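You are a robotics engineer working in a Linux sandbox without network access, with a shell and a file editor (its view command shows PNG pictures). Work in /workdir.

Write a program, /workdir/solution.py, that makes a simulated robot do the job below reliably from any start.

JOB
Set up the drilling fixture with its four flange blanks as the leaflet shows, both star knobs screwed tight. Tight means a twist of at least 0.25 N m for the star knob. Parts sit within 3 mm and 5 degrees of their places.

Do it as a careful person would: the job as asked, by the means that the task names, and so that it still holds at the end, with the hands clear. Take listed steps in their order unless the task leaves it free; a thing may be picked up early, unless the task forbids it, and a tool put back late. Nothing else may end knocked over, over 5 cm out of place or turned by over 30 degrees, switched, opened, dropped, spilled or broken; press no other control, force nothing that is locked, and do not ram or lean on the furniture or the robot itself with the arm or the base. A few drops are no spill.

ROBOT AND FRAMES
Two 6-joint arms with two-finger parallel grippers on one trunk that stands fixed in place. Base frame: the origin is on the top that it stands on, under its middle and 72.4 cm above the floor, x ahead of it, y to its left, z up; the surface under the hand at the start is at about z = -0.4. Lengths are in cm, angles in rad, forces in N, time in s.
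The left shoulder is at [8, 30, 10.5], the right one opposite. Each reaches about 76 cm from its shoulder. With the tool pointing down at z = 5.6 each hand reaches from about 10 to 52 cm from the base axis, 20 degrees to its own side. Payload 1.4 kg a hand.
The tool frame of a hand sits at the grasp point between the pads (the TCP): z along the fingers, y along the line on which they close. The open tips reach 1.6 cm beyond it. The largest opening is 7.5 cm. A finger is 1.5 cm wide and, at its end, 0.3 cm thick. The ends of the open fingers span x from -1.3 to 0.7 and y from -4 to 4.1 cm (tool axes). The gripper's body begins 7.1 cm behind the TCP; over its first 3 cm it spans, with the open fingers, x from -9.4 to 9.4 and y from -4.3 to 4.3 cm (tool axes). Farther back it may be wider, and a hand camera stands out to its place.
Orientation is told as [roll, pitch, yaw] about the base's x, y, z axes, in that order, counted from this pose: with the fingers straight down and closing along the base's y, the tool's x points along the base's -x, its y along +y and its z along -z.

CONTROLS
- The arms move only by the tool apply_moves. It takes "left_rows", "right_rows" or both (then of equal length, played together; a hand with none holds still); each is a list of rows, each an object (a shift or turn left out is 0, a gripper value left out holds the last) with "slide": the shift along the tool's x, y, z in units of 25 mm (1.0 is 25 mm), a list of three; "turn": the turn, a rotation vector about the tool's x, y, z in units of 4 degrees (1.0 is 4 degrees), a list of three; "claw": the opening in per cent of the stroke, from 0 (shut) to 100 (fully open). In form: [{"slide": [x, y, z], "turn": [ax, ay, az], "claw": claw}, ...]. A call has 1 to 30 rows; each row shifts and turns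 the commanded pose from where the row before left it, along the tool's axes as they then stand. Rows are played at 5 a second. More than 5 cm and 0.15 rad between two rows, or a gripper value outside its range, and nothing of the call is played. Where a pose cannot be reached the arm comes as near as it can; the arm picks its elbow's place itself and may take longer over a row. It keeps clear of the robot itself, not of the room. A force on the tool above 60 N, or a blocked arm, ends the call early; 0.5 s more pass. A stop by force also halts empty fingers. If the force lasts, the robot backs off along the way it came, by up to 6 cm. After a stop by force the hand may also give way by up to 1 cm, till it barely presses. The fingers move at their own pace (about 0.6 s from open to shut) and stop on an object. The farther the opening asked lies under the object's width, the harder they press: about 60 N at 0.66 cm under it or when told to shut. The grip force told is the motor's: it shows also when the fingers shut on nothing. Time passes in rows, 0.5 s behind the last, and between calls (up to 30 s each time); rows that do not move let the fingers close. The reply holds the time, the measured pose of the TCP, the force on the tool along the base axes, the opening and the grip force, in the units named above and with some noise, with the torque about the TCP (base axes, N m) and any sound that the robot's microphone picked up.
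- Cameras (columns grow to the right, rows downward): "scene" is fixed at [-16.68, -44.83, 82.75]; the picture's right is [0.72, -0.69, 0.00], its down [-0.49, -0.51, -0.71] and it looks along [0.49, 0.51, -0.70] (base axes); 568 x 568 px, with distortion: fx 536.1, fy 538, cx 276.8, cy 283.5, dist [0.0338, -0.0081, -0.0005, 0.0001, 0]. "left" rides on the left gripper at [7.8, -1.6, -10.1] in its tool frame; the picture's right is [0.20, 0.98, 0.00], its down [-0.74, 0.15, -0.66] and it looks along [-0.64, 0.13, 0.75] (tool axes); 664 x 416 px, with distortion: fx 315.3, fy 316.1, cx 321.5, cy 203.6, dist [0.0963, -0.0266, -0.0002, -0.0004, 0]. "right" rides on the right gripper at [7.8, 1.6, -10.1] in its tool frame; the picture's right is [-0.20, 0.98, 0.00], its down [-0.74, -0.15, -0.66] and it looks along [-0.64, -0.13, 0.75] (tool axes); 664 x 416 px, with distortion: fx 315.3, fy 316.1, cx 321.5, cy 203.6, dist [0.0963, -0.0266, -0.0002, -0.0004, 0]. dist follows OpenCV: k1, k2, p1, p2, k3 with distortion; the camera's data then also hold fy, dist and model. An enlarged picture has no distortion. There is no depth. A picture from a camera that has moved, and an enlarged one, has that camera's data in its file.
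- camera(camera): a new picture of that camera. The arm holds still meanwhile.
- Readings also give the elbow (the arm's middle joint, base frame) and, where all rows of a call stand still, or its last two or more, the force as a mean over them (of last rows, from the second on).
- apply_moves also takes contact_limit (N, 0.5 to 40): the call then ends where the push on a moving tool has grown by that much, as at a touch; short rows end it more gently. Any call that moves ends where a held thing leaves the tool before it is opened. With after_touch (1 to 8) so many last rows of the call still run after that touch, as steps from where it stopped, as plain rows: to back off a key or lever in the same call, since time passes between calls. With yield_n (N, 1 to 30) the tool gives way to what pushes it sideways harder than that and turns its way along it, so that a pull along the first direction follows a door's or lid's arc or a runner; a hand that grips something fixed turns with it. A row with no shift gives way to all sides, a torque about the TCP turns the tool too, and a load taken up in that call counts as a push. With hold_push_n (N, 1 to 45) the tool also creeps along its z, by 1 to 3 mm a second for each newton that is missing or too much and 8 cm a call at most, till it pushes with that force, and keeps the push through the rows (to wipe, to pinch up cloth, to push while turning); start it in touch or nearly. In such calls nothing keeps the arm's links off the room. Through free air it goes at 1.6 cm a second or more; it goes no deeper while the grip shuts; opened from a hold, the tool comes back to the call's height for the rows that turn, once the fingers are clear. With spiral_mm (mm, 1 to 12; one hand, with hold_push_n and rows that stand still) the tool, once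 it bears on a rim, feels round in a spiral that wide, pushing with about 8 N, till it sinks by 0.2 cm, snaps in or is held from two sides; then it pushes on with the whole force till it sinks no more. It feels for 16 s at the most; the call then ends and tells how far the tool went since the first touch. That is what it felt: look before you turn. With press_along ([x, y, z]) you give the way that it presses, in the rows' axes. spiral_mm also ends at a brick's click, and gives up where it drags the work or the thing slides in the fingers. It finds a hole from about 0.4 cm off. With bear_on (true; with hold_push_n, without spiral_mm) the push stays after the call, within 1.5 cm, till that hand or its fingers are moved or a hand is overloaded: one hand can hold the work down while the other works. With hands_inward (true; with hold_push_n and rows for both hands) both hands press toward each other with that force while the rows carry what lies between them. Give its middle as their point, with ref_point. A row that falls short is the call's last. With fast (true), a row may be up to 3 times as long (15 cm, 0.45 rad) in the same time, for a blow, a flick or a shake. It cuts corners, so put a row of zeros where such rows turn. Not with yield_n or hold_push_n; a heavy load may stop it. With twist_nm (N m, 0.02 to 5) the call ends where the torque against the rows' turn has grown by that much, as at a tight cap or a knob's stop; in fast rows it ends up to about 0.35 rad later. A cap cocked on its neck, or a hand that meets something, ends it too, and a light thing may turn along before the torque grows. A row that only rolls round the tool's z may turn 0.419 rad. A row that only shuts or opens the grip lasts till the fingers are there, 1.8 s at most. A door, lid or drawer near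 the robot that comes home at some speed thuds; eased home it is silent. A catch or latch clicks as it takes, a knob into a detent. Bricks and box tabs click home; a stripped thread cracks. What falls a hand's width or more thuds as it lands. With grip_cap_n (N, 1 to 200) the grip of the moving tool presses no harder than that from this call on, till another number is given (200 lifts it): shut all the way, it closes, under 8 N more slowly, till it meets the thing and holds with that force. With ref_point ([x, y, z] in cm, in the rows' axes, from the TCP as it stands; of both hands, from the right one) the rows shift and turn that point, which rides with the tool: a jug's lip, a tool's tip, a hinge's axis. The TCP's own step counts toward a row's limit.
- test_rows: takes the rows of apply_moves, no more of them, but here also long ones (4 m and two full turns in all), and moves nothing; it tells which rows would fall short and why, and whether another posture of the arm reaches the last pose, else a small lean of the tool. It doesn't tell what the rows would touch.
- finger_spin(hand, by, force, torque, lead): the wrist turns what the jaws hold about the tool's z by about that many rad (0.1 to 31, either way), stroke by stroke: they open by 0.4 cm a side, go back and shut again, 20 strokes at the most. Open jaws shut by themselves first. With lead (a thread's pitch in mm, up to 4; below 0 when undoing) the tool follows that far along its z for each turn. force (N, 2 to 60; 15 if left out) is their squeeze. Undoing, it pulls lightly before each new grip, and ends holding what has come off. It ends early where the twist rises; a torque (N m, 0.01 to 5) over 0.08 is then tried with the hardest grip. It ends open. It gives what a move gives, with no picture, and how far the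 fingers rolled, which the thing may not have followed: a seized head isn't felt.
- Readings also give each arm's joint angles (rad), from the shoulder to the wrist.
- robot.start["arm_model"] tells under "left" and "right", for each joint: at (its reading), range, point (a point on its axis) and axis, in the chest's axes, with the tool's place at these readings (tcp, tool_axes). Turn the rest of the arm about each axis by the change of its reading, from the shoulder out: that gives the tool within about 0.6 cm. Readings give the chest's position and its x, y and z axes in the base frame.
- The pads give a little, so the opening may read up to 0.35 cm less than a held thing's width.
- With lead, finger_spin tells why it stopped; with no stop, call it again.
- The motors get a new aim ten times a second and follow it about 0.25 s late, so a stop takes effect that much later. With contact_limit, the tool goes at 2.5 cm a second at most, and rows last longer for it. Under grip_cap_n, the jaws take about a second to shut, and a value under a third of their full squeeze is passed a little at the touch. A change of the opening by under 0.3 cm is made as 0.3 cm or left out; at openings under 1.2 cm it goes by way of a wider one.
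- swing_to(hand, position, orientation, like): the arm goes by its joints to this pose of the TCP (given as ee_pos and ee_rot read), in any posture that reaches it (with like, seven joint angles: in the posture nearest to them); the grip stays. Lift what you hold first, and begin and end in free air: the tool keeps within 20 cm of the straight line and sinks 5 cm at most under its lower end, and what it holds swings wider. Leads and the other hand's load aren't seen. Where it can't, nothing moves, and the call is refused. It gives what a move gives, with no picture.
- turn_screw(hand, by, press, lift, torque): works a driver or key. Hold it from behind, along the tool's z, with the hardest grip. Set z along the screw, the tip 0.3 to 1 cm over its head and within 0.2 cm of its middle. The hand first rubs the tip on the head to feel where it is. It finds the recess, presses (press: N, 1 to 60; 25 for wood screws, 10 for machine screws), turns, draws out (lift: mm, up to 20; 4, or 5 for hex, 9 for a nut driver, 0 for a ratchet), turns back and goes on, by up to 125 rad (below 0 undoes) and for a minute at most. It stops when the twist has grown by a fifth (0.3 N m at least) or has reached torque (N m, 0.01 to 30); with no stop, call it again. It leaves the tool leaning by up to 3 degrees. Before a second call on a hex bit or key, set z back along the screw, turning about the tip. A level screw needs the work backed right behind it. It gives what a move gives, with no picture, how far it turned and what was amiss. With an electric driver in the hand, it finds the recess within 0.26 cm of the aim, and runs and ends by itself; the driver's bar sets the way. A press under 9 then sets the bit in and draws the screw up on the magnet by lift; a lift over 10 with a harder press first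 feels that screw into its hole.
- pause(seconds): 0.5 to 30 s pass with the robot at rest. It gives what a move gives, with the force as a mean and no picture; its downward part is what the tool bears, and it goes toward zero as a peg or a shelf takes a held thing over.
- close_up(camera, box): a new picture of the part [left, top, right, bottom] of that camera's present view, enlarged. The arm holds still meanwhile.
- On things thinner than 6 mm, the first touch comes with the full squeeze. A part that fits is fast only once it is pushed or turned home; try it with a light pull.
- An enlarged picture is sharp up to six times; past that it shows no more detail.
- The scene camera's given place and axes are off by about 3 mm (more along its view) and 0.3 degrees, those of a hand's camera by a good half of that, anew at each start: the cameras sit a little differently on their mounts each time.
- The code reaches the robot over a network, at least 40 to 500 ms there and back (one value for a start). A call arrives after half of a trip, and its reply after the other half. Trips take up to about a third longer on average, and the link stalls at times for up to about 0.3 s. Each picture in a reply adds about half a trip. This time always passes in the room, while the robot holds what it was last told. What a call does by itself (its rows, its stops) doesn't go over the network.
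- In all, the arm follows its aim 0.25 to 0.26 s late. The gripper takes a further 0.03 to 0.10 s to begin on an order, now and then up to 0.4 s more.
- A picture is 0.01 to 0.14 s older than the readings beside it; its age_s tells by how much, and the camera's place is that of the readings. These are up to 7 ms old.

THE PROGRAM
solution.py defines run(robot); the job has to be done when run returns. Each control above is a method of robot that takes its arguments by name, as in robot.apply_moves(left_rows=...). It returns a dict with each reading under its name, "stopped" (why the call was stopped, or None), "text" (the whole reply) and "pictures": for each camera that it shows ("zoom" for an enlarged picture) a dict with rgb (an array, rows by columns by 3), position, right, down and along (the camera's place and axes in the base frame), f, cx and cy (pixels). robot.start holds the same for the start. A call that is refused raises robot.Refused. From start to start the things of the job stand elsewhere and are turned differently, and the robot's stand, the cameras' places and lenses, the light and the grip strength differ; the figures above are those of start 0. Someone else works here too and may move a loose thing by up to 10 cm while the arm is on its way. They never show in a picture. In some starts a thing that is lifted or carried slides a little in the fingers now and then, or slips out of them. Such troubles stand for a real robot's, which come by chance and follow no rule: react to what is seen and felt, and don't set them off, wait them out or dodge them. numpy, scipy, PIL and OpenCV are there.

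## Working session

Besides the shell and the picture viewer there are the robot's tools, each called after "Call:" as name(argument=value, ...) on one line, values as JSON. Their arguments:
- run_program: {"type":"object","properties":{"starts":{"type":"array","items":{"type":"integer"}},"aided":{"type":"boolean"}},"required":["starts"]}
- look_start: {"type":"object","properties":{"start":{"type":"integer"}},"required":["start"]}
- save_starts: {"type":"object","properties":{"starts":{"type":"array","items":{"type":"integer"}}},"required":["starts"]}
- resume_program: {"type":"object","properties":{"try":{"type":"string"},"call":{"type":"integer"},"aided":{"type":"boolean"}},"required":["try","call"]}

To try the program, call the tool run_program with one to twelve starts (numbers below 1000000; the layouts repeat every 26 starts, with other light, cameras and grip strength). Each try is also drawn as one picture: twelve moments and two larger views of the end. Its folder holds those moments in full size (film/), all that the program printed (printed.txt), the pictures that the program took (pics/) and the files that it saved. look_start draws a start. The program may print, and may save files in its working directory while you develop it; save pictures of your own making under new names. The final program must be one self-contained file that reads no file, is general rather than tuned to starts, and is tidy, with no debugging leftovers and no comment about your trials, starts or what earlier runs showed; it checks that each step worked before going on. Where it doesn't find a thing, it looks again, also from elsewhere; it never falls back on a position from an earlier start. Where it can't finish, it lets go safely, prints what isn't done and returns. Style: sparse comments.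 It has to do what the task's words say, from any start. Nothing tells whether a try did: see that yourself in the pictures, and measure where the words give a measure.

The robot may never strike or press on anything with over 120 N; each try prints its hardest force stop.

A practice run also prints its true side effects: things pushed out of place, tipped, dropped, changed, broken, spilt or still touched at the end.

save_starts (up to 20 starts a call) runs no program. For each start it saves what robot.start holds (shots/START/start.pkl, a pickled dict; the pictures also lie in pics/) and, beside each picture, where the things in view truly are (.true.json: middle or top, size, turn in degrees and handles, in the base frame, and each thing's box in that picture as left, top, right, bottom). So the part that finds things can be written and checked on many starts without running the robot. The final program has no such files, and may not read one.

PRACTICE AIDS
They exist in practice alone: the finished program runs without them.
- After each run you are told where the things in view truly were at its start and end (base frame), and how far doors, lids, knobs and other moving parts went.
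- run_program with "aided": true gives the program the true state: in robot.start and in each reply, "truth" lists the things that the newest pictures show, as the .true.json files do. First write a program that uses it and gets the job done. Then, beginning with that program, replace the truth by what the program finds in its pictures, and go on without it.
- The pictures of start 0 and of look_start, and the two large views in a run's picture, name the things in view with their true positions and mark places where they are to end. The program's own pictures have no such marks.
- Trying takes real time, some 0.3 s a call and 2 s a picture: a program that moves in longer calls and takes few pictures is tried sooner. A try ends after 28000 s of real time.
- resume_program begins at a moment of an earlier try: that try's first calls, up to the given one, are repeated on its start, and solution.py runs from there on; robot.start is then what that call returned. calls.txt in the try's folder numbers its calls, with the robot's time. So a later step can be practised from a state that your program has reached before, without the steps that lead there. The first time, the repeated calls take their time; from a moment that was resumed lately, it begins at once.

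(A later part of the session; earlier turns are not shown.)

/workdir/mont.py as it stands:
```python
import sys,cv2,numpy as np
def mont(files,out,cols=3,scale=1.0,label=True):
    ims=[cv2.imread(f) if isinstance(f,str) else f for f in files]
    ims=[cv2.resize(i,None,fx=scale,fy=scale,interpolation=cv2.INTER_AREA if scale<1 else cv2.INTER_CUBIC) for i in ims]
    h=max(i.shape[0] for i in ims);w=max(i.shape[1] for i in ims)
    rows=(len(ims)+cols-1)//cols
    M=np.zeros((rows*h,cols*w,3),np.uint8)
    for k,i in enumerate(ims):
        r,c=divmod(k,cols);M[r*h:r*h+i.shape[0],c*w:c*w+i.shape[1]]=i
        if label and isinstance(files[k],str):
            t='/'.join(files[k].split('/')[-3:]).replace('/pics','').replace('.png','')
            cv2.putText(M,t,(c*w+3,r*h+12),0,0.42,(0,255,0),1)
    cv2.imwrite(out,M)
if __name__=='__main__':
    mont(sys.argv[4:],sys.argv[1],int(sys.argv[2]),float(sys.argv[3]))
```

View /tmp/a.png

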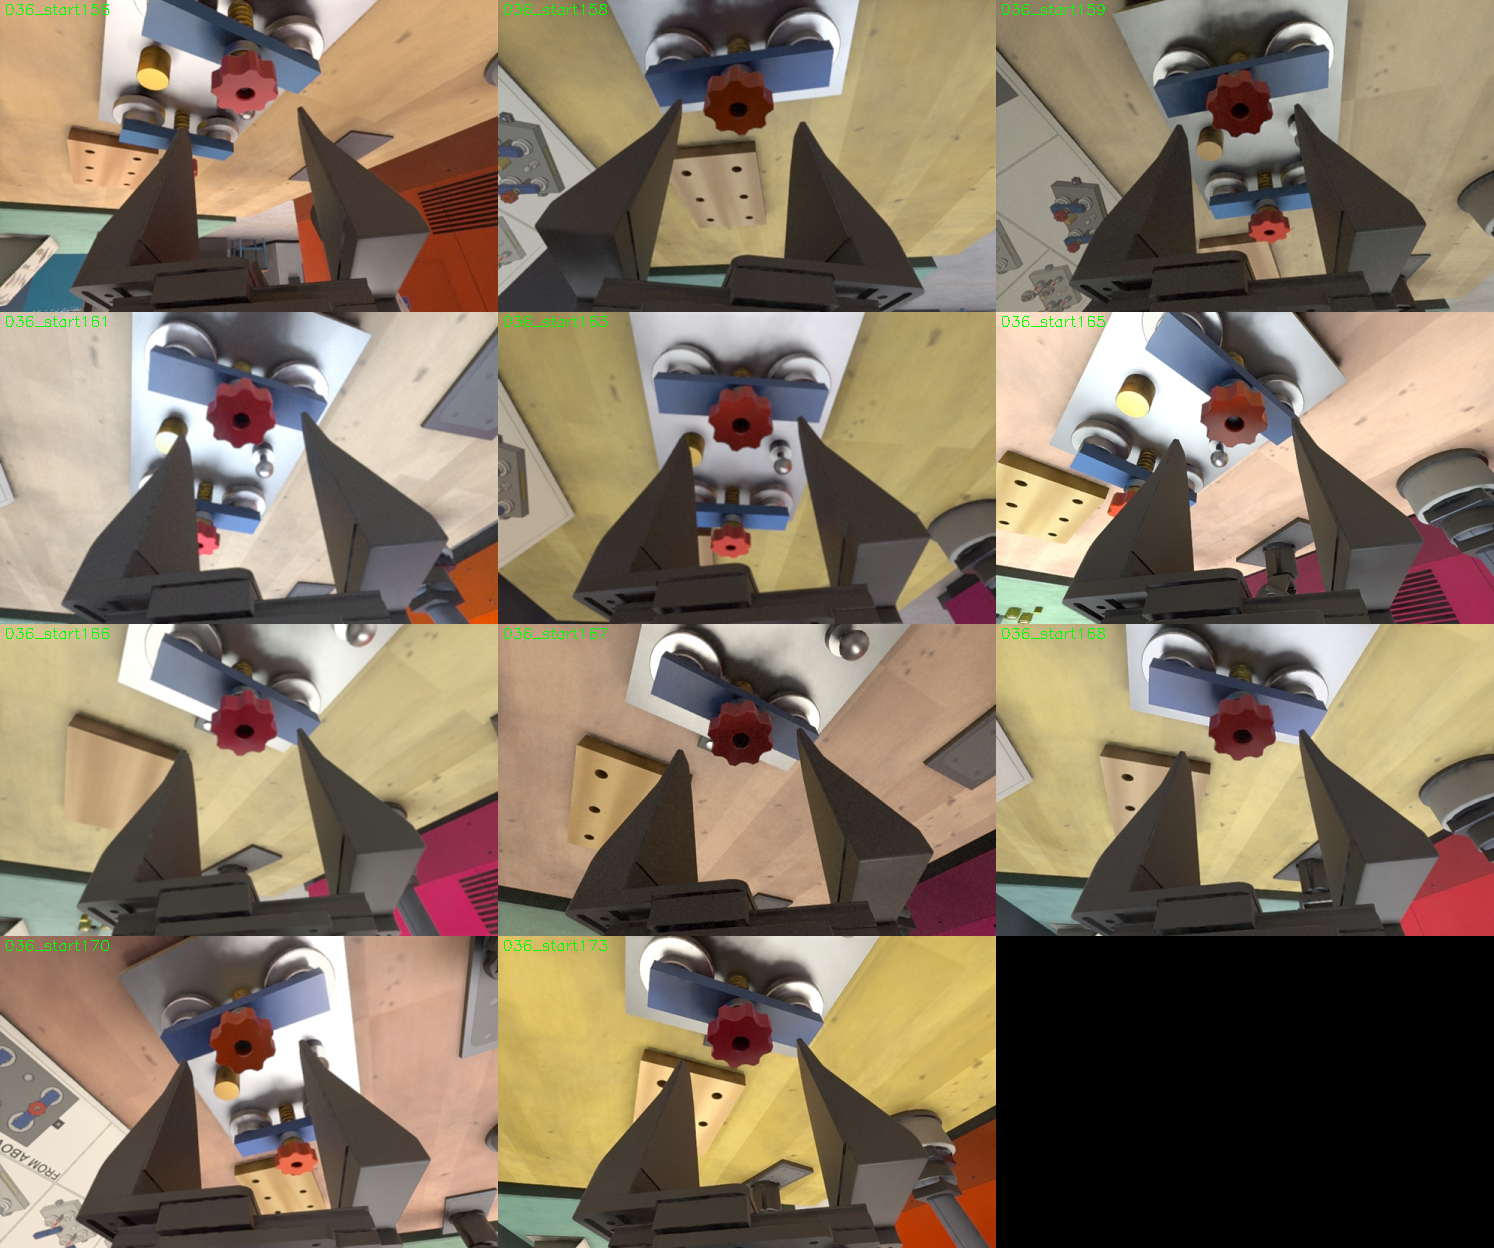

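Call:
run_program(starts=[160,164,169,171,174,175,176,177,178,179,180,181], aided=false)

```text
start 160: the program ran to its end; ended at 1533 s after 823 calls; force stops 0; side effects: none; picture: runs/037_start160/film.png
truly, at the start (base frame, cm): locating pin middle [50.6, 14.0, 1.2], turned 129.0 degrees; flange blank middle [49.6, -6.8, 0.5], turned 123.0 degrees; locating pin middle [29.5, 37.3, 1.2], turned -109.0 degrees; flange blank middle [23.6, -14.8, 0.5], turned 9.0 degrees; locating pin middle [24.9, 31.6, 1.2], turned 179.0 degrees; flange blank middle [17.1, -6.2, 0.5], turned -23.0 degrees; locating pin middle [18.4, 14.5, 1.2], turned -178.0 degrees; flange blank middle [32.2, -26.2, 0.5], turned -135.0 degrees; tooling ball middle [51.2, 23.9, 2.0], turned -177.0 degrees; brass setting puck middle [30.1, 22.8, 1.3], turned -96.0 degrees; lift spring middle [20.8, 43.3, 0.9], turned 134.0 degrees; bridge clamp middle [8.9, -2.9, 0.3], turned 77.0 degrees; thick washer middle [36.9, 48.7, -0.2], turned 163.0 degrees; lift spring middle [47.3, 5.5, 0.9], turned 33.0 degrees; bridge clamp middle [54.8, -20.9, 0.3], turned -24.0 degrees; thick washer middle [51.5, 28.7, -0.2], turned -79.0 degrees
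truly, at the end (base frame, cm): locating pin middle [29.9, 12.3, 2.0], turned 143.0 degrees; flange blank middle [29.7, -1.6, 3.7], turned 110.0 degrees; flange blank middle [29.9, 12.3, 3.7], turned 69.0 degrees; locating pin middle [38.9, 12.3, 2.0], turned 133.0 degrees; flange blank middle [39.0, 12.3, 3.7], turned 9.0 degrees; flange blank middle [38.8, -1.8, 3.7], turned -133.0 degrees; tooling ball middle [29.8, 5.4, 2.8], turned 135.0 degrees; brass setting puck middle [38.8, 5.3, 2.1], turned -109.0 degrees; lift spring middle [34.4, 12.3, 3.1], turned 58.0 degrees; bridge clamp middle [34.5, 12.4, 5.1], turned -1.0 degrees; thick washer middle [34.2, -1.8, 6.4], turned 134.0 degrees; lift spring middle [34.3, -1.7, 3.1], turned 18.0 degrees; bridge clamp middle [34.3, -1.7, 5.1], turned -1.0 degrees; thick washer middle [34.3, 12.3, 6.4], turned -80.0 degrees; star knob middle [34.4, 12.3, 8.0], turned -158.0 degrees; star knob middle [34.2, -1.7, 8.0], turned 96.0 degrees
Trying again: the flange is not where it was
A star knob is tight at 0.57 N m.
A star knob is tight at 0.54 N m.

start 164: the program ran to its end; ended at 1287 s after 767 calls; force stops 0; side effects: none; picture: runs/037_start164/film.png
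truly, at the start (base frame, cm): locating pin middle [31.2, 53.8, 1.8], turned 167.0 degrees; flange blank middle [17.0, 17.2, 1.0], turned 21.0 degrees; locating pin middle [38.9, 41.3, 1.8], turned 109.0 degrees; flange blank middle [15.3, -18.0, 1.0], turned -106.0 degrees; locating pin middle [38.1, 26.7, 1.8], turned -59.0 degrees; flange blank middle [22.7, -9.5, 1.0], turned -173.0 degrees; locating pin middle [36.6, 34.3, 1.4], turned -42.0 degrees; flange blank middle [5.3, -15.9, 1.0], turned 42.0 degrees; tooling ball middle [52.6, 10.5, 2.5], turned 83.0 degrees; brass setting puck middle [51.0, 50.9, 1.9], turned -43.0 degrees; lift spring middle [23.3, 36.2, 1.5], turned 80.0 degrees; bridge clamp middle [10.7, -1.9, 0.9], turned 106.0 degrees; thick washer middle [58.6, 38.8, 0.3], turned -143.0 degrees; lift spring middle [48.9, 7.2, 1.5], turned -19.0 degrees; bridge clamp middle [23.3, -28.0, 0.9], turned -36.0 degrees; thick washer middle [36.4, 47.7, 0.3], turned 20.0 degrees
truly, at the end (base frame, cm): locating pin middle [28.3, 4.3, 2.6], turned 106.0 degrees; flange blank middle [28.3, 4.3, 4.2], turned 80.0 degrees; locating pin middle [40.6, 15.5, 2.6], turned 93.0 degrees; flange blank middle [31.9, 17.8, 4.2], turned -45.0 degrees; locating pin middle [31.9, 17.8, 2.6], turned -148.0 degrees; flange blank middle [40.6, 15.5, 4.2], turned -98.0 degrees; flange blank middle [37.0, 1.9, 4.2], turned 25.0 degrees; tooling ball middle [30.1, 11.0, 3.3], turned 70.0 degrees; brass setting puck middle [38.8, 8.7, 2.7], turned -101.0 degrees; lift spring middle [36.3, 16.6, 3.7], turned 82.0 degrees; bridge clamp middle [36.3, 16.7, 5.7], turned 165.0 degrees; thick washer middle [32.6, 3.2, 7.0], turned 174.0 degrees; lift spring middle [32.6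, 3.1, 3.7], turned -38.0 degrees; bridge clamp middle [32.8, 3.2, 5.7], turned -15.0 degrees; thick washer middle [36.2, 16.7, 7.0], turned -25.0 degrees; star knob middle [32.7, 3.1, 8.6], turned 98.0 degrees
A star knob is tight at 0.60 N m.
A star knob is tight at 0.57 N m.

start 169: the program ran to its end; ended at 1754 s after 587 calls; force stops 0; side effects: none; picture: runs/037_start169/film.png
truly, at the start (base frame, cm): locating pin middle [34.9, 34.4, 1.5], turned -1.0 degrees; flange blank middle [6.5, -11.0, 0.8], turned 153.0 degrees; locating pin middle [40.7, 31.1, 1.5], turned 65.0 degrees; flange blank middle [0.6, 12.1, 0.8], turned 35.0 degrees; locating pin middle [32.3, 23.9, 1.5], turned 166.0 degrees; flange blank middle [18.9, 16.9, 0.8], turned 132.0 degrees; locating pin middle [39.1, -9.5, 1.5], turned -24.0 degrees; flange blank middle [13.5, 8.5, 0.8], turned -8.0 degrees; tooling ball middle [71.0, 21.3, 0.8], turned -113.0 degrees; brass setting puck middle [60.8, 35.0, 2.2], turned -95.0 degrees; lift spring middle [48.4, 5.4, 1.3], turned 76.0 degrees; bridge clamp middle [16.5, -18.8, 0.8], turned -133.0 degrees; thick washer middle [43.1, 44.3, 0.1], turned -155.0 degrees; lift spring middle [47.8, 38.9, 1.3], turned -159.0 degrees; bridge clamp middle [23.5, -7.9, 0.7], turned -24.0 degrees; thick washer middle [41.5, 23.9, 0.1], turned 26.0 degrees
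truly, at the end (base frame, cm): locating pin middle [40.7, 10.7, 2.3], turned -33.0 degrees; flange blank middle [6.5, -11.0, 0.8], turned 153.0 degrees; locating pin middle [31.3, 0.4, 2.3], turned 47.0 degrees; flange blank middle [0.6, 12.1, 0.8], turned 35.0 degrees; locating pin middle [34.1, 16.9, 2.3], turned 165.0 degrees; flange blank middle [18.9, 16.9, 0.8], turned 132.0 degrees; locating pin middle [24.7, 6.5, 2.3], turned 50.0 degrees; flange blank middle [13.5, 8.5, 0.8], turned -8.0 degrees; tooling ball middle [76.8, 24.4, 0.8], turned -162.0 degrees; brass setting puck middle [60.8, 35.0, 2.2], turned -95.0 degrees; lift spring middle [48.4, 5.4, 1.3], turned 76.0 degrees; bridge clamp middle [16.5, -18.8, 0.8], turned -133.0 degrees; thick washer middle [43.1, 44.3, 0.1], turned -155.0 degrees; lift spring middle [47.8, 38.9, 1.3], turned -159.0 degrees; bridge clamp middle [23.5, -7.9, 0.7], turned -24.0 degrees; thick washer middle [41.5, 23.9, 0.1], turned 26.0 degrees
Trying again: the ball is not where it was
Trying again: the ball has slipped out
Trying again: the left hand does not get there
Trying again: the fingers missed the ball
Trying again: the left hand does not get there
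Trying again: the left hand does not get there
Trying again: the ball has moved
Trying again: the left hand does not get there
Trying again: the left hand does not get there
Trying again: no ball can be taken to its place
Trying again: the left hand does not get there
Trying again: the left hand does not get there
Trying again: the left hand does not get there
Trying again: the left hand does not get there
Trying again: the ball has moved
Trying again: no ball can be taken to its place
Trying again: no ball can be taken to its place
Trying again: no ball can be taken to its place
Trying again: no ball can be taken to its place
Trying again: the ball is not where it was
Trying again: the ball is not where it was
Trying again: the ball is not where it was
Trying again: the ball is not where it was
Trying again: the ball is not where it was
Trying again: the ball is not where it was
Stopped: a ball could not be fitted.
Not done: fit 1 x ball, fit 1 x puck, fit 2 x spring, fit 4 x flange, fit 2 x clamp, fit 2 x washer, fit 2 x knob, tighten 2 x knob

start 171: the program ran to its end; ended at 1496 s after 865 calls; force stops 0; side effects: none; picture: runs/037_start171/film.png
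truly, at the start (base frame, cm): locating pin middle [54.1, 18.3, 1.3], turned -94.0 degrees; flange blank middle [51.8, -22.9, 0.9], turned 40.0 degrees; locating pin middle [42.0, -4.7, 1.6], turned 170.0 degrees; flange blank middle [16.9, -28.1, 0.9], turned -83.0 degrees; locating pin middle [57.3, 3.3, 1.6], turned 38.0 degrees; flange blank middle [27.4, -45.7, 0.9], turned 152.0 degrees; locating pin middle [15.1, 0.3, 1.6], turned 147.0 degrees; flange blank middle [20.8, -36.5, 0.9], turned 95.0 degrees; tooling ball middle [47.6, -14.0, 2.4], turned -107.0 degrees; brass setting puck middle [23.8, 15.1, 1.7], turned 168.0 degrees; lift spring middle [56.8, 11.8, 1.3], turned 25.0 degrees; bridge clamp middle [46.2, -37.5, 1.0], turned 54.0 degrees; thick washer middle [30.0, 6.1, 0.2], turned -44.0 degrees; lift spring middle [48.5, -3.5, 1.3], turned 169.0 degrees; bridge clamp middle [59.5, -50.1, 0.7], turned 75.0 degrees; thick washer middle [22.8, 5.5, 0.2], turned 152.0 degrees
truly, at the end (base frame, cm): flange blank middle [30.3, -25.4, 4.1], turned 41.0 degrees; flange blank middle [31.3, -11.3, 4.1], turned -142.0 degrees; locating pin middle [31.3, -11.4, 2.4], turned 20.0 degrees; flange blank middle [40.3, -11.9, 4.1], turned -147.0 degrees; flange blank middle [39.3, -25.9, 4.1], turned 48.0 degrees; tooling ball middle [30.9, -18.3, 3.2], turned -108.0 degrees; brass setting puck middle [39.8, -18.9, 2.5], turned 127.0 degrees; lift spring middle [35.8, -11.6, 3.5], turned -69.0 degrees; bridge clamp middle [34.8, -25.6, 5.5], turned -3.0 degrees; thick washer middle [35.8, -11.7, 6.8], turned -87.0 degrees; lift spring middle [34.9, -25.6, 3.5], turned 154.0 degrees; bridge clamp middle [35.7, -11.6, 5.5], turned 176.0 degrees; thick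 washer middle [35.0, -25.6, 6.8], turned 93.0 degrees; star knob middle [34.9, -25.6, 8.4], turned -116.0 degrees; star knob middle [35.8, -11.6, 8.4], turned 91.0 degrees; clamp rest middle [43.5, -49.6, 0.4], turned 92.0 degrees
Trying again: the left arm fell short (stopped in row 7 (left hand): the held thing left the tool; the commanded pose is now the measured one)
Trying again: the fingers missed the spring
Trying again: the flange is not where it was
Trying again: the clamp cannot be set down as it is held
A star knob is tight at 0.53 N m.
A star knob is tight at 0.59 N m.

start 174: the program ran to its end; ended at 1326 s after 807 calls; force stops 0; side effects: none; picture: runs/037_start174/film.png
truly, at the start (base frame, cm): locating pin middle [54.4, -4.4, 1.6], turned 52.0 degrees; flange blank middle [26.7, -38.1, 0.9], turned -66.0 degrees; locating pin middle [20.2, 10.5, 1.6], turned 144.0 degrees; flange blank middle [54.5, -23.7, 0.9], turned -21.0 degrees; locating pin middle [39.8, -5.2, 1.6], turned -95.0 degrees; flange blank middle [25.0, -53.5, 0.9], turned -86.0 degrees; tooling ball middle [33.8, -7.4, 2.4], turned 30.0 degrees; brass setting puck middle [27.8, -0.2, 1.7], turned 67.0 degrees; lift spring middle [24.2, -18.3, 1.3], turned 81.0 degrees; bridge clamp middle [64.8, -43.0, 0.7], turned -163.0 degrees; thick washer middle [59.0, 17.5, 0.2], turned -64.0 degrees; lift spring middle [6.3, 8.2, 1.3], turned -56.0 degrees; bridge clamp middle [51.2, -51.0, 1.3], turned -87.0 degrees; thick washer middle [54.5, 2.7, 0.2], turned -177.0 degrees; star knob middle [16.5, -7.7, 1.0], turned -132.0 degrees; star knob middle [24.9, -12.2, 1.0], turned -126.0 degrees
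truly, at the end (base frame, cm): flange blank middle [44.0, -26.8, 4.0], turned -63.0 degrees; flange blank middle [42.1, -12.9, 4.1], turned 19.0 degrees; flange blank middle [33.2, -14.1, 4.1], turned -21.0 degrees; flange blank middle [35.1, -28.0, 4.1], turned -25.0 degrees; tooling ball middle [34.2, -21.1, 3.2], turned -3.0 degrees; brass setting puck middle [43.1, -19.9, 2.5], turned 21.0 degrees; lift spring middle [37.8, -13.5, 3.5], turned 82.0 degrees; bridge clamp middle [37.7, -13.6, 5.5], turned -173.0 degrees; thick washer middle [37.8, -13.5, 6.8], turned -109.0 degrees; lift spring middle [39.6, -27.4, 3.5], turned -150.0 degrees; bridge clamp middle [39.6, -27.5, 5.5], turned 8.0 degrees; thick washer middle [39.5, -27.4, 6.8], turned 151.0 degrees; star knob middle [39.5, -27.4, 8.4], turned 128.0 degrees; star knob middle [37.7, -13.5, 8.4], turned -146.0 degrees; clamp rest middle [48.1, -51.0, 0.4], turned -87.0 degrees
A star knob is tight at 0.53 N m.
A star knob is tight at 0.67 N m.

start 175: the program ran to its end; ended at 91 s after 56 calls; force stops 0; side effects: none; picture: runs/037_start175/film.png
truly, at the start (base frame, cm): locating pin middle [50.2, 2.6, 1.9], turned -93.0 degrees; flange blank middle [36.7, -9.5, 1.1], turned -143.0 degrees; locating pin middle [65.8, 42.1, 1.9], turned 60.0 degrees; flange blank middle [12.5, -7.6, 1.1], turned 124.0 degrees; locating pin middle [51.1, 44.1, 1.9], turned 30.0 degrees; flange blank middle [3.1, -13.7, 1.1], turned 34.0 degrees; locating pin middle [55.8, 13.7, 1.9], turned -158.0 degrees; flange blank middle [12.8, 8.8, 1.1], turned -103.0 degrees; tooling ball middle [54.2, 6.5, 2.6], turned -80.0 degrees; brass setting puck middle [60.9, 19.4, 2.0], turned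 -105.0 degrees; lift spring middle [37.6, 30.1, 1.6], turned -58.0 degrees; bridge clamp middle [23.4, -18.6, 1.6], turned -121.0 degrees; thick washer middle [31.5, 30.7, 0.4], turned -5.0 degrees; bridge clamp middle [28.6, -21.7, 1.6], turned -121.0 degrees; thick washer middle [49.0, 16.0, 0.4], turned 77.0 degrees; star knob middle [33.3, 49.7, 1.2], turned -117.0 degrees
truly, at the end (base frame, cm): locating pin middle [50.2, 2.6, 1.9], turned -93.0 degrees; flange blank middle [36.7, -9.5, 1.1], turned -143.0 degrees; locating pin middle [65.8, 42.1, 1.9], turned 60.0 degrees; flange blank middle [12.5, -7.6, 1.1], turned 124.0 degrees; locating pin middle [51.1, 44.1, 1.9], turned 30.0 degrees; flange blank middle [3.1, -13.7, 1.1], turned 34.0 degrees; locating pin middle [55.8, 13.7, 1.9], turned -158.0 degrees; flange blank middle [12.8, 8.8, 1.1], turned -103.0 degrees; tooling ball middle [54.2, 6.5, 2.6], turned -80.0 degrees; brass setting puck middle [60.9, 19.4, 2.0], turned -105.0 degrees; lift spring middle [37.6, 30.1, 1.6], turned -58.0 degrees; bridge clamp middle [23.4, -18.6, 1.6], turned -121.0 degrees; lift spring middle [23.6, 36.7, 1.6], turned -113.0 degrees; bridge clamp middle [28.6, -21.7, 1.6], turned -121.0 degrees; thick washer middle [49.0, 16.0, 0.4], turned 77.0 degrees; star knob middle [33.3, 49.7, 1.2], turned -117.0 degrees
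Stopped: the fixture plate is not in sight.
Not done: fit 4 x pin, fit 1 x ball, fit 1 x puck, fit 2 x spring, fit 4 x flange, fit 2 x clamp, fit 2 x washer, fit 2 x knob, tighten 2 x knob

start 176: the program ran to its end; ended at 1488 s after 843 calls; force stops 0; side effects: none; picture: runs/037_start176/film.png
truly, at the start (base frame, cm): locating pin middle [39.3, 26.7, 1.7], turned -135.0 degrees; flange blank middle [51.9, -34.6, 1.0], turned 180.0 degrees; locating pin middle [61.2, 18.8, 1.7], turned 150.0 degrees; flange blank middle [24.2, -56.9, 1.0], turned 106.0 degrees; locating pin middle [27.6, 9.2, 1.7], turned -133.0 degrees; flange blank middle [28.6, -39.3, 1.0], turned 113.0 degrees; locating pin middle [10.1, 9.7, 1.7], turned -154.0 degrees; flange blank middle [53.0, -60.5, 1.0], turned -2.0 degrees; tooling ball middle [52.6, 7.2, 0.9], turned -85.0 degrees; brass setting puck middle [33.7, 25.9, 1.8], turned 158.0 degrees; lift spring middle [47.0, -20.3, 1.4], turned 3.0 degrees; bridge clamp middle [13.5, -48.7, 0.8], turned -64.0 degrees; thick washer middle [5.9, -11.2, 0.3], turned -70.0 degrees; lift spring middle [28.3, -4.5, 1.4], turned -176.0 degrees; bridge clamp middle [34.8, -51.0, 0.8], turned -85.0 degrees; thick washer middle [52.9, 14.1, 0.3], turned -104.0 degrees
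truly, at the end (base frame, cm): locating pin middle [32.7, -13.9, 2.5], turned -120.0 degrees; flange blank middle [32.7, -13.9, 4.2], turned 180.0 degrees; locating pin middle [41.7, -13.4, 2.5], turned 74.0 degrees; flange blank middle [41.7, -13.4, 4.2], turned -148.0 degrees; flange blank middle [42.4, -27.4, 4.2], turned -158.0 degrees; flange blank middle [33.5, -27.8, 4.2], turned 58.0 degrees; tooling ball middle [33.1, -20.8, 3.3], turned -84.0 degrees; brass setting puck middle [42.1, -20.4, 2.6], turned 83.0 degrees; lift spring middle [37.9, -27.6, 3.6], turned -46.0 degrees; bridge clamp middle [37.2, -13.6, 5.6], turned 3.0 degrees; thick washer middle [38.0, -27.6, 6.9], turned -71.0 degrees; lift spring middle [37.2, -13.6, 3.6], turned 168.0 degrees; bridge clamp middle [38.0, -27.5, 5.6], turned 3.0 degrees; thick washer middle [37.2, -13.7, 6.9], turned -137.0 degrees; star knob middle [37.9, -27.6, 8.5], turned 98.0 degrees; star knob middle [37.2, -13.6, 8.5], turned -142.0 degrees
Trying again: the spring has moved
Trying again: the spring does not go home
A star knob is tight at 0.60 N m.
A star knob is tight at 0.56 N m.

start 177: the program ran to its end; ended at 1620 s after 833 calls; force stops 0; side effects: none; picture: runs/037_start177/film.png
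truly, at the start (base frame, cm): locating pin middle [21.6, 40.1, 1.7], turned 58.0 degrees; flange blank middle [47.6, -7.1, 1.0], turned -41.0 degrees; locating pin middle [66.0, 40.4, 1.7], turned -78.0 degrees; flange blank middle [31.9, -15.1, 1.0], turned -10.0 degrees; locating pin middle [41.4, 54.7, 1.7], turned -50.0 degrees; flange blank middle [18.2, 1.4, 1.0], turned 127.0 degrees; locating pin middle [31.3, 35.1, 1.7], turned -9.0 degrees; flange blank middle [17.9, -10.2, 1.0], turned -154.0 degrees; tooling ball middle [27.5, 27.0, 2.5], turned -41.0 degrees; brass setting puck middle [28.1, 12.4, 1.8], turned -108.0 degrees; lift spring middle [22.8, 16.8, 1.5], turned 89.0 degrees; bridge clamp middle [29.7, -25.6, 0.8], turned -46.0 degrees; thick washer middle [26.3, 3.3, 0.3], turned -141.0 degrees; lift spring middle [68.2, 45.0, 1.5], turned 73.0 degrees; bridge clamp middle [53.5, -30.1, 0.8], turned 17.0 degrees; thick washer middle [57.7, 51.3, 0.3], turned -136.0 degrees
truly, at the end (base frame, cm): flange blank middle [41.9, -0.8, 4.2], turned -8.0 degrees; locating pin middle [33.1, 1.0, 2.5], turned -139.0 degrees; flange blank middle [33.1, 1.0, 4.2], turned -54.0 degrees; flange blank middle [44.8, 12.9, 4.2], turned -157.0 degrees; flange blank middle [36.0, 14.7, 4.2], turned -94.0 degrees; tooling ball middle [34.6, 7.9, 3.3], turned -43.0 degrees; brass setting puck middle [43.3, 6.0, 2.6], turned -97.0 degrees; lift spring middle [37.6, 0.1, 3.7], turned 57.0 degrees; bridge clamp middle [40.5, 13.8, 5.6], turned -12.0 degrees; thick washer middle [37.6, 0.1, 7.0], turned -137.0 degrees; lift spring middle [40.4, 13.7, 3.7], turned -20.0 degrees; bridge clamp middle [37.5, 0.0, 5.6], turned -12.0 degrees; thick washer middle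 [40.4, 13.9, 7.0], turned -167.0 degrees; star knob middle [37.6, 0.1, 8.6], turned -176.0 degrees; star knob middle [40.4, 13.8, 8.6], turned -22.0 degrees; locator stand middle [50.7, 34.1, 0.9], turned -102.0 degrees
A star knob is tight at 0.69 N m.
A star knob is tight at 0.61 N m.

start 178: the program ran to its end; ended at 1426 s after 771 calls; force stops 0; side effects: none; picture: runs/037_start178/film.png
truly, at the start (base frame, cm): locating pin middle [45.6, -7.0, 1.4], turned 84.0 degrees; flange blank middle [25.0, -35.1, 0.7], turned 78.0 degrees; locating pin middle [23.4, -10.3, 1.4], turned 174.0 degrees; flange blank middle [23.1, -59.9, 0.7], turned 177.0 degrees; locating pin middle [29.1, 19.8, 1.4], turned 47.0 degrees; flange blank middle [25.1, -45.0, 0.7], turned -138.0 degrees; locating pin middle [23.6, -22.0, 1.4], turned 87.0 degrees; flange blank middle [31.7, -53.2, 0.7], turned -62.0 degrees; tooling ball middle [35.3, 20.2, 2.2], turned 126.0 degrees; brass setting puck middle [24.7, 5.7, 1.5], turned -13.0 degrees; bridge clamp middle [49.6, -63.3, 0.5], turned -20.0 degrees; thick washer middle [21.8, -28.1, 0.0], turned -119.0 degrees; lift spring middle [11.5, -7.2, 1.1], turned 100.0 degrees; bridge clamp middle [51.1, -36.4, 0.5], turned -59.0 degrees; thick washer middle [16.6, -29.0, 0.0], turned -74.0 degrees; star knob middle [15.9, -13.1, 0.8], turned -112.0 degrees
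truly, at the end (base frame, cm): flange blank middle [29.3, -16.9, 3.9], turned 76.0 degrees; flange blank middle [40.2, -29.5, 3.9], turned -137.0 degrees; flange blank middle [38.1, -15.7, 3.9], turned -48.0 degrees; flange blank middle [31.2, -30.8, 3.9], turned -1.0 degrees; tooling ball middle [30.3, -23.9, 3.0], turned 82.0 degrees; brass setting puck middle [39.2, -22.6, 2.3], turned -60.0 degrees; lift spring middle [35.7, -30.2, 3.3], turned 36.0 degrees; bridge clamp middle [35.7, -30.1, 5.3], turned 8.0 degrees; thick washer middle [33.7, -16.3, 6.7], turned -164.0 degrees; lift spring middle [33.7, -16.4, 3.3], turned 43.0 degrees; bridge clamp middle [33.8, -16.2, 5.3], turned 8.0 degrees; thick washer middle [35.8, -30.1, 6.7], turned 73.0 degrees; star knob middle [35.7, -30.1, 8.3], turned 179.0 degrees; star knob middle [33.7, -16.3, 8.3], turned 34.0 degrees; clamp rest middle [48.1, -48.5, 0.2], turned -82.0 degrees
Trying again: the right hand was held up (stopped in row 5 (right hand): the held thing left the tool; the commanded pose is now the measured one)
Trying again: the spring is not where it was
A star knob is tight at 0.56 N m.
A star knob is tight at 0.53 N m.

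start 179: the program ran to its end; ended at 2745 s after 818 calls; force stops 0; side effects: none; picture: runs/037_start179/film.png
truly, at the start (base frame, cm): locating pin middle [26.0, 19.6, 0.9], turned 3.0 degrees; flange blank middle [19.9, -34.8, 0.1], turned -136.0 degrees; locating pin middle [6.3, 14.0, 0.9], turned -85.0 degrees; flange blank middle [16.2, -58.0, 0.1], turned -76.0 degrees; locating pin middle [47.8, -7.5, 0.9], turned -116.0 degrees; flange blank middle [62.7, -41.4, 0.1], turned 63.0 degrees; locating pin middle [27.1, -3.7, 0.6], turned -106.0 degrees; flange blank middle [22.7, -26.2, 0.1], turned -170.0 degrees; tooling ball middle [27.6, -1.1, 1.6], turned 152.0 degrees; brass setting puck middle [50.1, 21.0, 1.0], turned -6.0 degrees; lift spring middle [26.6, 5.9, 0.6], turned -26.0 degrees; bridge clamp middle [51.2, -31.3, 0.0], turned -59.0 degrees; thick washer middle [24.6, -14.8, -0.6], turned -171.0 degrees; lift spring middle [12.1, 11.7, 0.6], turned -38.0 degrees; bridge clamp middle [42.4, -60.4, 0.0], turned -154.0 degrees; thick washer middle [21.1, -6.2, -0.6], turned 12.0 degrees
truly, at the end (base frame, cm): locating pin middle [32.1, -28.3, 1.7], turned -69.0 degrees; flange blank middle [19.9, -34.8, 0.1], turned -136.0 degrees; locating pin middle [39.6, -13.4, 1.7], turned 141.0 degrees; flange blank middle [16.2, -58.0, 0.1], turned -76.0 degrees; locating pin middle [41.1, -27.3, 1.7], turned -162.0 degrees; flange blank middle [62.7, -41.4, 0.1], turned 63.0 degrees; locating pin middle [27.1, -3.7, 0.6], turned -106.0 degrees; flange blank middle [22.7, -26.2, 0.1], turned -170.0 degrees; tooling ball middle [27.6, -1.1, 1.6], turned 152.0 degrees; brass setting puck middle [50.1, 21.0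, 1.0], turned -6.0 degrees; lift spring middle [26.6, 5.9, 0.6], turned -26.0 degrees; bridge clamp middle [51.2, -31.3, 0.0], turned -59.0 degrees; thick washer middle [19.4, 8.4, -0.6], turned -94.0 degrees; lift spring middle [12.1, 11.7, 0.6], turned -38.0 degrees; bridge clamp middle [42.4, -60.4, 0.0], turned -154.0 degrees; thick washer middle [21.1, -6.2, -0.6], turned 12.0 degrees
Trying again: the pin is not where it was
Trying again: the pin is not where it was
Trying again: the pin is not where it was
Trying again: the pin is not where it was
Trying again: no pin can be taken to its place
Trying again: the pin is not where it was
Trying again: the pin is not where it was
Trying again: the pin is not where it was
Trying again: the pin is not where it was
Trying again: the pin is not where it was
Stopped: a pin could not be fitted.
Not done: fit 1 x pin, fit 1 x ball, fit 1 x puck, fit 2 x spring, fit 4 x flange, fit 2 x clamp, fit 2 x washer, fit 2 x knob, tighten 2 x knob

start 180: the program ran to its end; ended at 1497 s after 808 calls; force stops 0; side effects: none; picture: runs/037_start180/film.png
truly, at the start (base frame, cm): locating pin middle [42.2, 1.5, 1.0], turned -89.0 degrees; flange blank middle [16.2, 25.7, 0.3], turned -133.0 degrees; locating pin middle [47.7, 12.4, 1.0], turned 23.0 degrees; flange blank middle [19.8, 16.4, 0.3], turned -137.0 degrees; locating pin middle [46.2, 24.2, 1.0], turned 27.0 degrees; flange blank middle [7.9, 8.1, 0.3], turned -19.0 degrees; locating pin middle [49.4, 2.6, 1.0], turned -147.0 degrees; flange blank middle [0.8, -10.8, 0.3], turned -154.0 degrees; tooling ball middle [61.9, 35.6, 1.8], turned 177.0 degrees; brass setting puck middle [35.0, 25.8, 1.1], turned 105.0 degrees; lift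 spring middle [43.9, 43.3, 0.7], turned 143.0 degrees; bridge clamp middle [30.7, -9.0, 0.1], turned -159.0 degrees; thick washer middle [64.3, 42.8, -0.4], turned -131.0 degrees; lift spring middle [25.1, 21.4, 0.7], turned -134.0 degrees; bridge clamp middle [-8.6, 17.9, 0.1], turned -123.0 degrees; thick washer middle [60.2, 46.5, -0.4], turned -168.0 degrees
truly, at the end (base frame, cm): flange blank middle [29.6, 1.0, 3.5], turned -131.0 degrees; locating pin middle [41.0, 9.0, 1.8], turned -37.0 degrees; flange blank middle [24.4, 8.4, 3.5], turned -122.0 degrees; locating pin middle [29.6, 1.0, 1.8], turned 13.0 degrees; flange blank middle [41.1, 8.9, 3.5], turned 11.0 degrees; flange blank middle [36.0, 16.4, 3.5], turned 161.0 degrees; tooling ball middle [30.2, 12.4, 2.6], turned 133.0 degrees; brass setting puck middle [35.3, 5.0, 1.9], turned 74.0 degrees; lift spring middle [27.0, 4.8, 2.9], turned 82.0 degrees; bridge clamp middle [38.6, 12.6, 4.9], turned 124.0 degrees; thick washer middle [38.5, 12.6, 6.3], turned 153.0 degrees; lift spring middle [38.5, 12.6, 2.9], turned -135.0 degrees; bridge clamp middle [26.9, 4.6, 4.9], turned -56.0 degrees; thick washer middle [27.1, 4.8, 6.3], turned 110.0 degrees; star knob middle [27.0, 4.7, 7.9], turned 79.0 degrees; star knob middle [38.5, 12.7, 7.9], turned 149.0 degrees
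Trying again: the left hand was held up (stopped in row 6 (left hand): the held thing left the tool; the commanded pose is now the measured one)
A star knob is tight at 0.58 N m.
A star knob is tight at 0.57 N m.

start 181: the program ran to its end; ended at 1310 s after 725 calls; force stops 0; side effects: none; picture: runs/037_start181/film.png
truly, at the start (base frame, cm): locating pin middle [12.4, 14.2, 0.9], turned -1.0 degrees; flange blank middle [18.1, -47.1, 0.1], turned -52.0 degrees; locating pin middle [47.4, -13.1, 0.9], turned 24.0 degrees; locating pin middle [18.1, -1.9, 0.9], turned -79.0 degrees; flange blank middle [19.8, -14.3, 0.1], turned 105.0 degrees; locating pin middle [53.3, 13.9, 0.9], turned -4.0 degrees; flange blank middle [48.0, -61.5, 0.1], turned 1.0 degrees; tooling ball middle [33.0, 0.6, 1.6], turned 113.0 degrees; brass setting puck middle [25.7, -2.0, 1.0], turned -21.0 degrees; lift spring middle [20.3, -32.2, 0.6], turned 154.0 degrees; bridge clamp middle [37.6, -47.1, 0.0], turned -92.0 degrees; thick washer middle [41.7, -8.9, -0.6], turned 136.0 degrees; lift spring middle [33.1, 9.7, 0.6], turned 107.0 degrees; bridge clamp middle [50.4, -48.1, 0.6], turned -82.0 degrees; thick washer middle [54.4, -16.9, -0.6], turned -91.0 degrees; star knob middle [13.1, 5.0, 0.2], turned -62.0 degrees
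truly, at the end (base frame, cm): flange blank middle [40.9, -31.1, 3.3], turned -18.0 degrees; locating pin middle [40.9, -31.1, 1.7], turned -21.0 degrees; flange blank middle [32.0, -31.0, 3.3], turned -28.0 degrees; flange blank middle [41.1, -17.1, 3.3], turned 102.0 degrees; locating pin middle [32.0, -17.1, 1.7], turned -20.0 degrees; flange blank middle [32.0, -17.0, 3.3], turned 61.0 degrees; tooling ball middle [32.0, -24.1, 2.4], turned 81.0 degrees; brass setting puck middle [41.0, -24.1, 1.8], turned -67.0 degrees; lift spring middle [36.5, -17.1, 2.8], turned 139.0 degrees; bridge clamp middle [36.6, -17.0, 4.8], turned 0.0 degrees; thick washer middle [36.5, -31.1, 6.1], turned 77.0 degrees; lift spring middle [36.5, -31.1, 2.8], turned 48.0 degrees; bridge clamp middle [36.4, -31.0, 4.8], turned -1.0 degrees; thick washer middle [36.6, -17.0, 6.1], turned -123.0 degrees; star knob middle [36.4, -31.1, 7.7], turned -132.0 degrees; star knob middle [36.5, -17.1, 7.7], turned -60.0 degrees
A star knob is tight at 0.60 N m.
A star knob is tight at 0.49 N m.
```

```bash
cd /workdir; ls runs/037_start175/pics | grep png | tr '\n' ' '; python mont.py /tmp/a.png 4 0.55 $(ls runs/037_start175/pics/*zoom.png | head -8)
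```

```text
000_left.png 000_right.png 000_scene.png 001_zoom.png 002_zoom.png 003_zoom.png 004_zoom.png 016_zoom.png 017_zoom.png 018_zoom.png 020_zoom.png 029_zoom.png 030_zoom.png 031_zoom.png 032_zoom.png 042_zoom.png 043_zoom.png 044_zoom.png 045_zoom.png 054_zoom.png 055_zoom.png 056_zoom.png 057_zoom.png 066_zoom.png 067_zoom.png 069_zoom.png 070_zoom.png 
```

View /tmp/a.png

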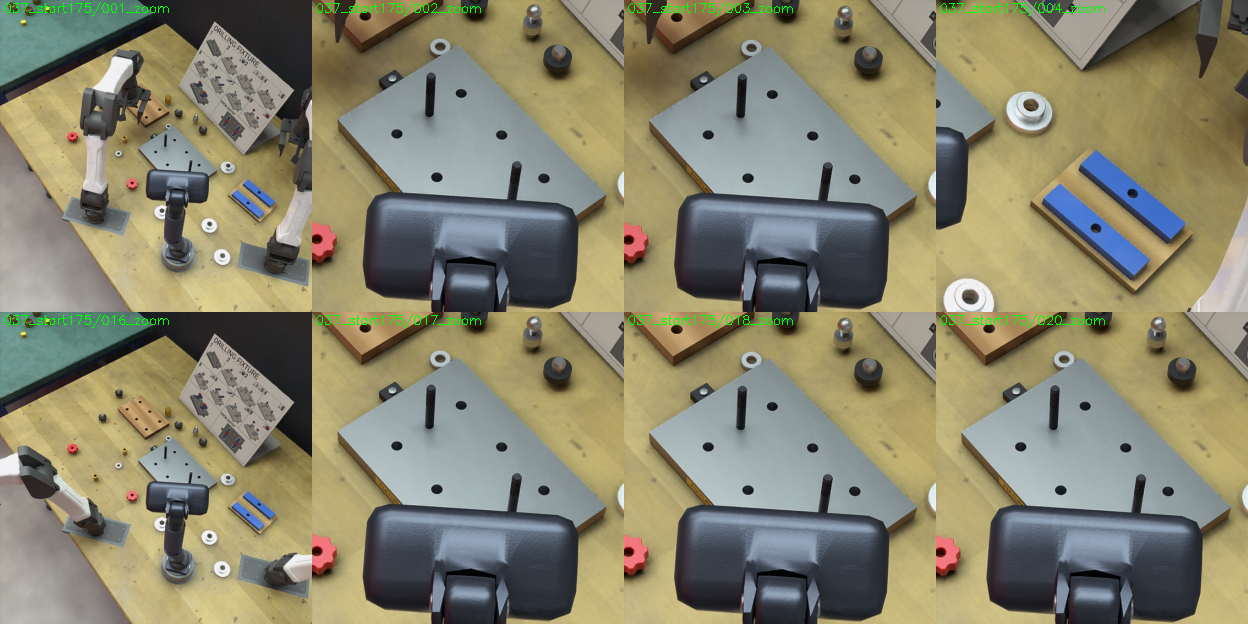

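```bash
cd /workdir && cat src/40_view.py
```

```text
# ---------------------------------------------------------------- pictures

OPPONENT = np.array([[1 / 3, 1 / 3, 1 / 3], [1, -1, 0], [0.5, 0.5, -1]])


def camera_pose(picture):
    u, _, vt = np.linalg.svd(np.array([picture['right'], picture['down'], picture['along']], float).T)
    return frame(picture['position'], u @ vt)


def sample(image, uv):
    flat = np.asarray(uv, np.float32).reshape(-1, 2)
    rows = np.zeros((len(flat) // 1024 + 1, 1024, 2), np.float32)
    rows.reshape(-1, 2)[:len(flat)] = flat
    values = cv2.remap(image, rows, None, cv2.INTER_LINEAR).reshape((-1,) + image.shape[2:])
    return values[:len(flat)].reshape(np.shape(uv)[:-1] + image.shape[2:])


class View:
    """A picture without distortion. 'free' marks the pixels that the robot does not cover."""

    def __init__(self, rgb, f, centre, pose, free=None):
        self.rgb, self.f, self.centre, self.pose = rgb, f, np.array(centre, float), pose
        self.free = np.ones(rgb.shape[:2], np.uint8) if free is None else free
        self.free[:2] = self.free[-2:] = self.free[:, :2] = self.free[:, -2:] = 0
        self._slopes = None

    def pixels(self, local):
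        return self.centre + self.f * local[..., :2] / np.maximum(local[..., 2:], 0.5)

    def project(self, points):
        return self.pixels(apply(inverse(self.pose), points))

    def rays(self, uv):
        flat = (np.asarray(uv, float) - self.centre) / self.f
        return np.concatenate([flat, np.ones(flat.shape[:-1] + (1,))], -1) @ self.pose[:3, :3].T

    def on_level(self, uv, z):
        rays = self.rays(uv)
        return self.pose[:3, 3] + rays * (z - self.pose[2, 3]) / np.minimum(rays[..., 2:], -1e-3)

    def shows(self, uv):
        cell = np.clip(np.round(uv), 0, np.array(self.free.shape[::-1]) - 1).astype(int)
        return self.free[cell[..., 1], cell[..., 0]] > 0

    def hide(self, points):
        """Marks what the points span in the picture as covered."""
        local = apply(inverse(self.pose), points)
        if local[:, 2].min() > 0.5:
            corners = np.clip(np.round(self.pixels(local)), -9000, 9000).astype(np.int32)
            cv2.fillConvexPoly(self.free, cv2.convexHull(corners), 0)

    def matrix(self):
        return np.array([[self.f, 0, self.centre[0]], [0, self.f, self.centre[1]], [0, 0, 1]])

    def facing(self, point, radius, scale):
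        """The part round a point as an upright camera aimed at it would see it, at scale pixels a cm."""
        sight = point - self.pose[:3, 3]
        right = unit(np.cross(sight, EZ) + 1e-9 * EX)
        R = np.array([right, np.cross(unit(sight), right), unit(sight)]).T
        half, f = int(radius * scale), scale * norm(sight)
        warp = self.matrix() @ self.pose[:3, :3].T @ R @ np.linalg.inv([[f, 0, half], [0, f, half], [0, 0, 1]])
        over = int(np.clip(self.f / f + 0.7, 1, 4))
        shrink = np.array([[1, 0, (1 - over) / 2], [0, 1, (1 - over) / 2], [0, 0, over]])
        size = 2 * half + 1
        rgb = cv2.warpPerspective(self.rgb, warp @ shrink, (size * over,) * 2,
                                  flags=cv2.WARP_INVERSE_MAP | cv2.INTER_CUBIC, borderMode=cv2.BORDER_REPLICATE)
        free = cv2.warpPerspective(self.free, warp, (size, size), flags=cv2.WARP_INVERSE_MAP | cv2.INTER_NEAREST)
        rgb = cv2.resize(rgb, (size, size), interpolation=cv2.INTER_AREA)
        return View(rgb, f, (half, half), frame(self.pose[:3, 3], R), free)

    def tones(self, blur):
        """Lightness, redness and yellowness on a logarithmic scale."""
        return cv2.transform(np.log(cv2.GaussianBlur(self.rgb.astype(np.float32), (0, 0), blur) + 12), OPPONENT)

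    def slopes(self):
        """Squared edge strength as a vector at twice the edge normal's angle, in units of the grain."""
        if self._slopes is None:
            tones = cv2.transform(self.rgb.astype(np.float32), OPPONENT)
            light = 32 * (cv2.blur(cv2.blur(tones[..., 0], (21, 21)), (21, 21))[..., None] + 25)
            tones = cv2.GaussianBlur(tones, (0, 0), 0.9) - 0.6 * cv2.GaussianBlur(tones, (0, 0), 3)
            gx, gy = cv2.Scharr(tones, -1, 1, 0) / light, cv2.Scharr(tones, -1, 0, 1) / light
            doubled = np.dstack([(gx * gx - gy * gy).sum(2), 2 * (gx * gy).sum(2)])
            strength = norm(doubled, axis=2)[self.free > 0]
            grain = np.percentile(strength, 35) if len(strength) else 0
            self._slopes = (doubled * self.free[..., None] / (10 * grain + 0.008 ** 2)).astype(np.float32)
        return self._slopes

    def edge_field(self, blur):
        """Like slopes, but with all clear edges equally strong and spread by blur pixels."""
        strength = norm(self.slopes(), axis=2)
        field = self.slopes() / (cv2.dilate(strength, np.ones((5, 5), np.uint8)) * 0.5 + strength * 0.5 + 1)[..., None]
        return cv2.GaussianBlur(field, (0, 0), blur) * np.float32(np.hypot(1, blur))


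def blank_view(picture):
    return View(picture['rgb'], picture['f'], (picture['cx'], picture['cy']), camera_pose(picture))


def outline(view, solid, pose, others=()):
    """The edges of a solid that the view shows: their points, pixels and normals."""
    eye = view.pose[:3, 3]
    points, along = solid.edges(apply(inverse(pose), eye))
    world = apply(pose, points)
    uv = view.project(world)
    tangent = view.project(apply(pose, points + 0.01 * along)) - uv
    shown = view.shows(uv) & (apply(inverse(view.pose), world)[:, 2] > 3)
    for other, at in others:
        shown[shown] = ~other.hides(apply(inverse(at), world[shown]), apply(inverse(at), eye))
    return points[shown], uv[shown], unit(tangent[shown, ::-1] * [1, -1])


def doubled(normals):
    return np.stack([normals[..., 0] ** 2 - normals[..., 1] ** 2, 2 * normals[..., 0] * normals[..., 1]], -1)


def edges_across(view, uv, normals, span):
    """Along each normal: the offsets of the edges that cross it, and their clearness from 0 to 1."""
    offsets = np.arange(-int(span) - 1, int(span) + 2)
    slopes = sample(view.slopes(), uv[:, None] + offsets[:, None] * normals[:, None])
    height = np.sqrt(np.maximum((slopes * doubled(normals)[:, None]).sum(2), 0))
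    before, at, after = height[:, :-2], height[:, 1:-1], height[:, 2:]
    peak = (at > before) & (at >= after)
    fine = 0.5 * (after - before) / np.maximum(2 * at - before - after, 1e-6)
    rival = ndimage.maximum_filter1d(at, 9, axis=1)
    return offsets[1:-1] + fine * peak, peak * at ** 2 / (at ** 2 + 1 + 0.08 * rival ** 2) * 1.08


class Fit:
    """'score' is the share of the edges that are there, 'weakest' the same for the worst direction."""

    def __init__(self, x, spread, weights, normals):
        self.x, self.spread, self.count = x, spread, len(weights)
        self.score = weights.sum() / max(self.count, 8)
        shares = (normals @ circle(1, 0, 9)[0][:8, :2].T) ** 2
        self.weakest = (weights @ shares / (shares.sum(0) + 3)).min()


def fit_edges(scene, sigma, span, start=None, last_width=1.0):
    """Finds the values x that lay the edges of scene(x) on those in its pictures.

    scene(x) lists (view, camera pose, solid, its pose, what may hide it); sigma holds the
    expected size of each value, span the expected error in pixels.
    """
    sigma = np.asarray(sigma, float)
    x = np.zeros(len(sigma)) if start is None else np.array(start, float)
    prior = np.diag(sigma ** -2.0)
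    widths = [last_width] * 2
    while widths[0] < span:
        widths.insert(0, widths[0] * 1.7)
    for width in widths:
        varied = [scene(x + 1e-4 * e) for e in np.eye(len(x))]
        rows = []
        for k, (view, camera, solid, pose, others) in enumerate(scene(x)):
            back = view.pose @ inverse(camera)
            points, uv, normals = outline(view, solid, back @ pose, [(s, back @ at) for s, at in others])
            moved = [view.pixels(apply(inverse(v[k][1]) @ v[k][3], points)) - uv for v in varied]
            rows.append(((np.array(moved) * normals).sum(2).T / 1e-4, normals,
                         *edges_across(view, uv, normals, 2.5 * width + 1)))
        J, normals, offsets, clear = (np.vstack(column) for column in zip(*rows))
        if len(J) < 8:
            return Fit(x, np.diag(sigma ** 2), np.zeros(len(J)), normals)
        step, each = np.zeros(len(x)), np.arange(len(J))
        for _ in range(4):
            weights = clear * np.exp(-0.5 * ((offsets - (J @ step)[:, None]) / width) ** 2)
            best = weights.argmax(1)
            weight = weights[each, best]
            weighted = J.T * weight / (1.5 * width) ** 2
            information = weighted @ J + prior
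            step = np.linalg.solve(information, weighted @ offsets[each, best] - prior @ x)
        x = x + step
    return Fit(x, np.linalg.inv(information), weight, normals)
```

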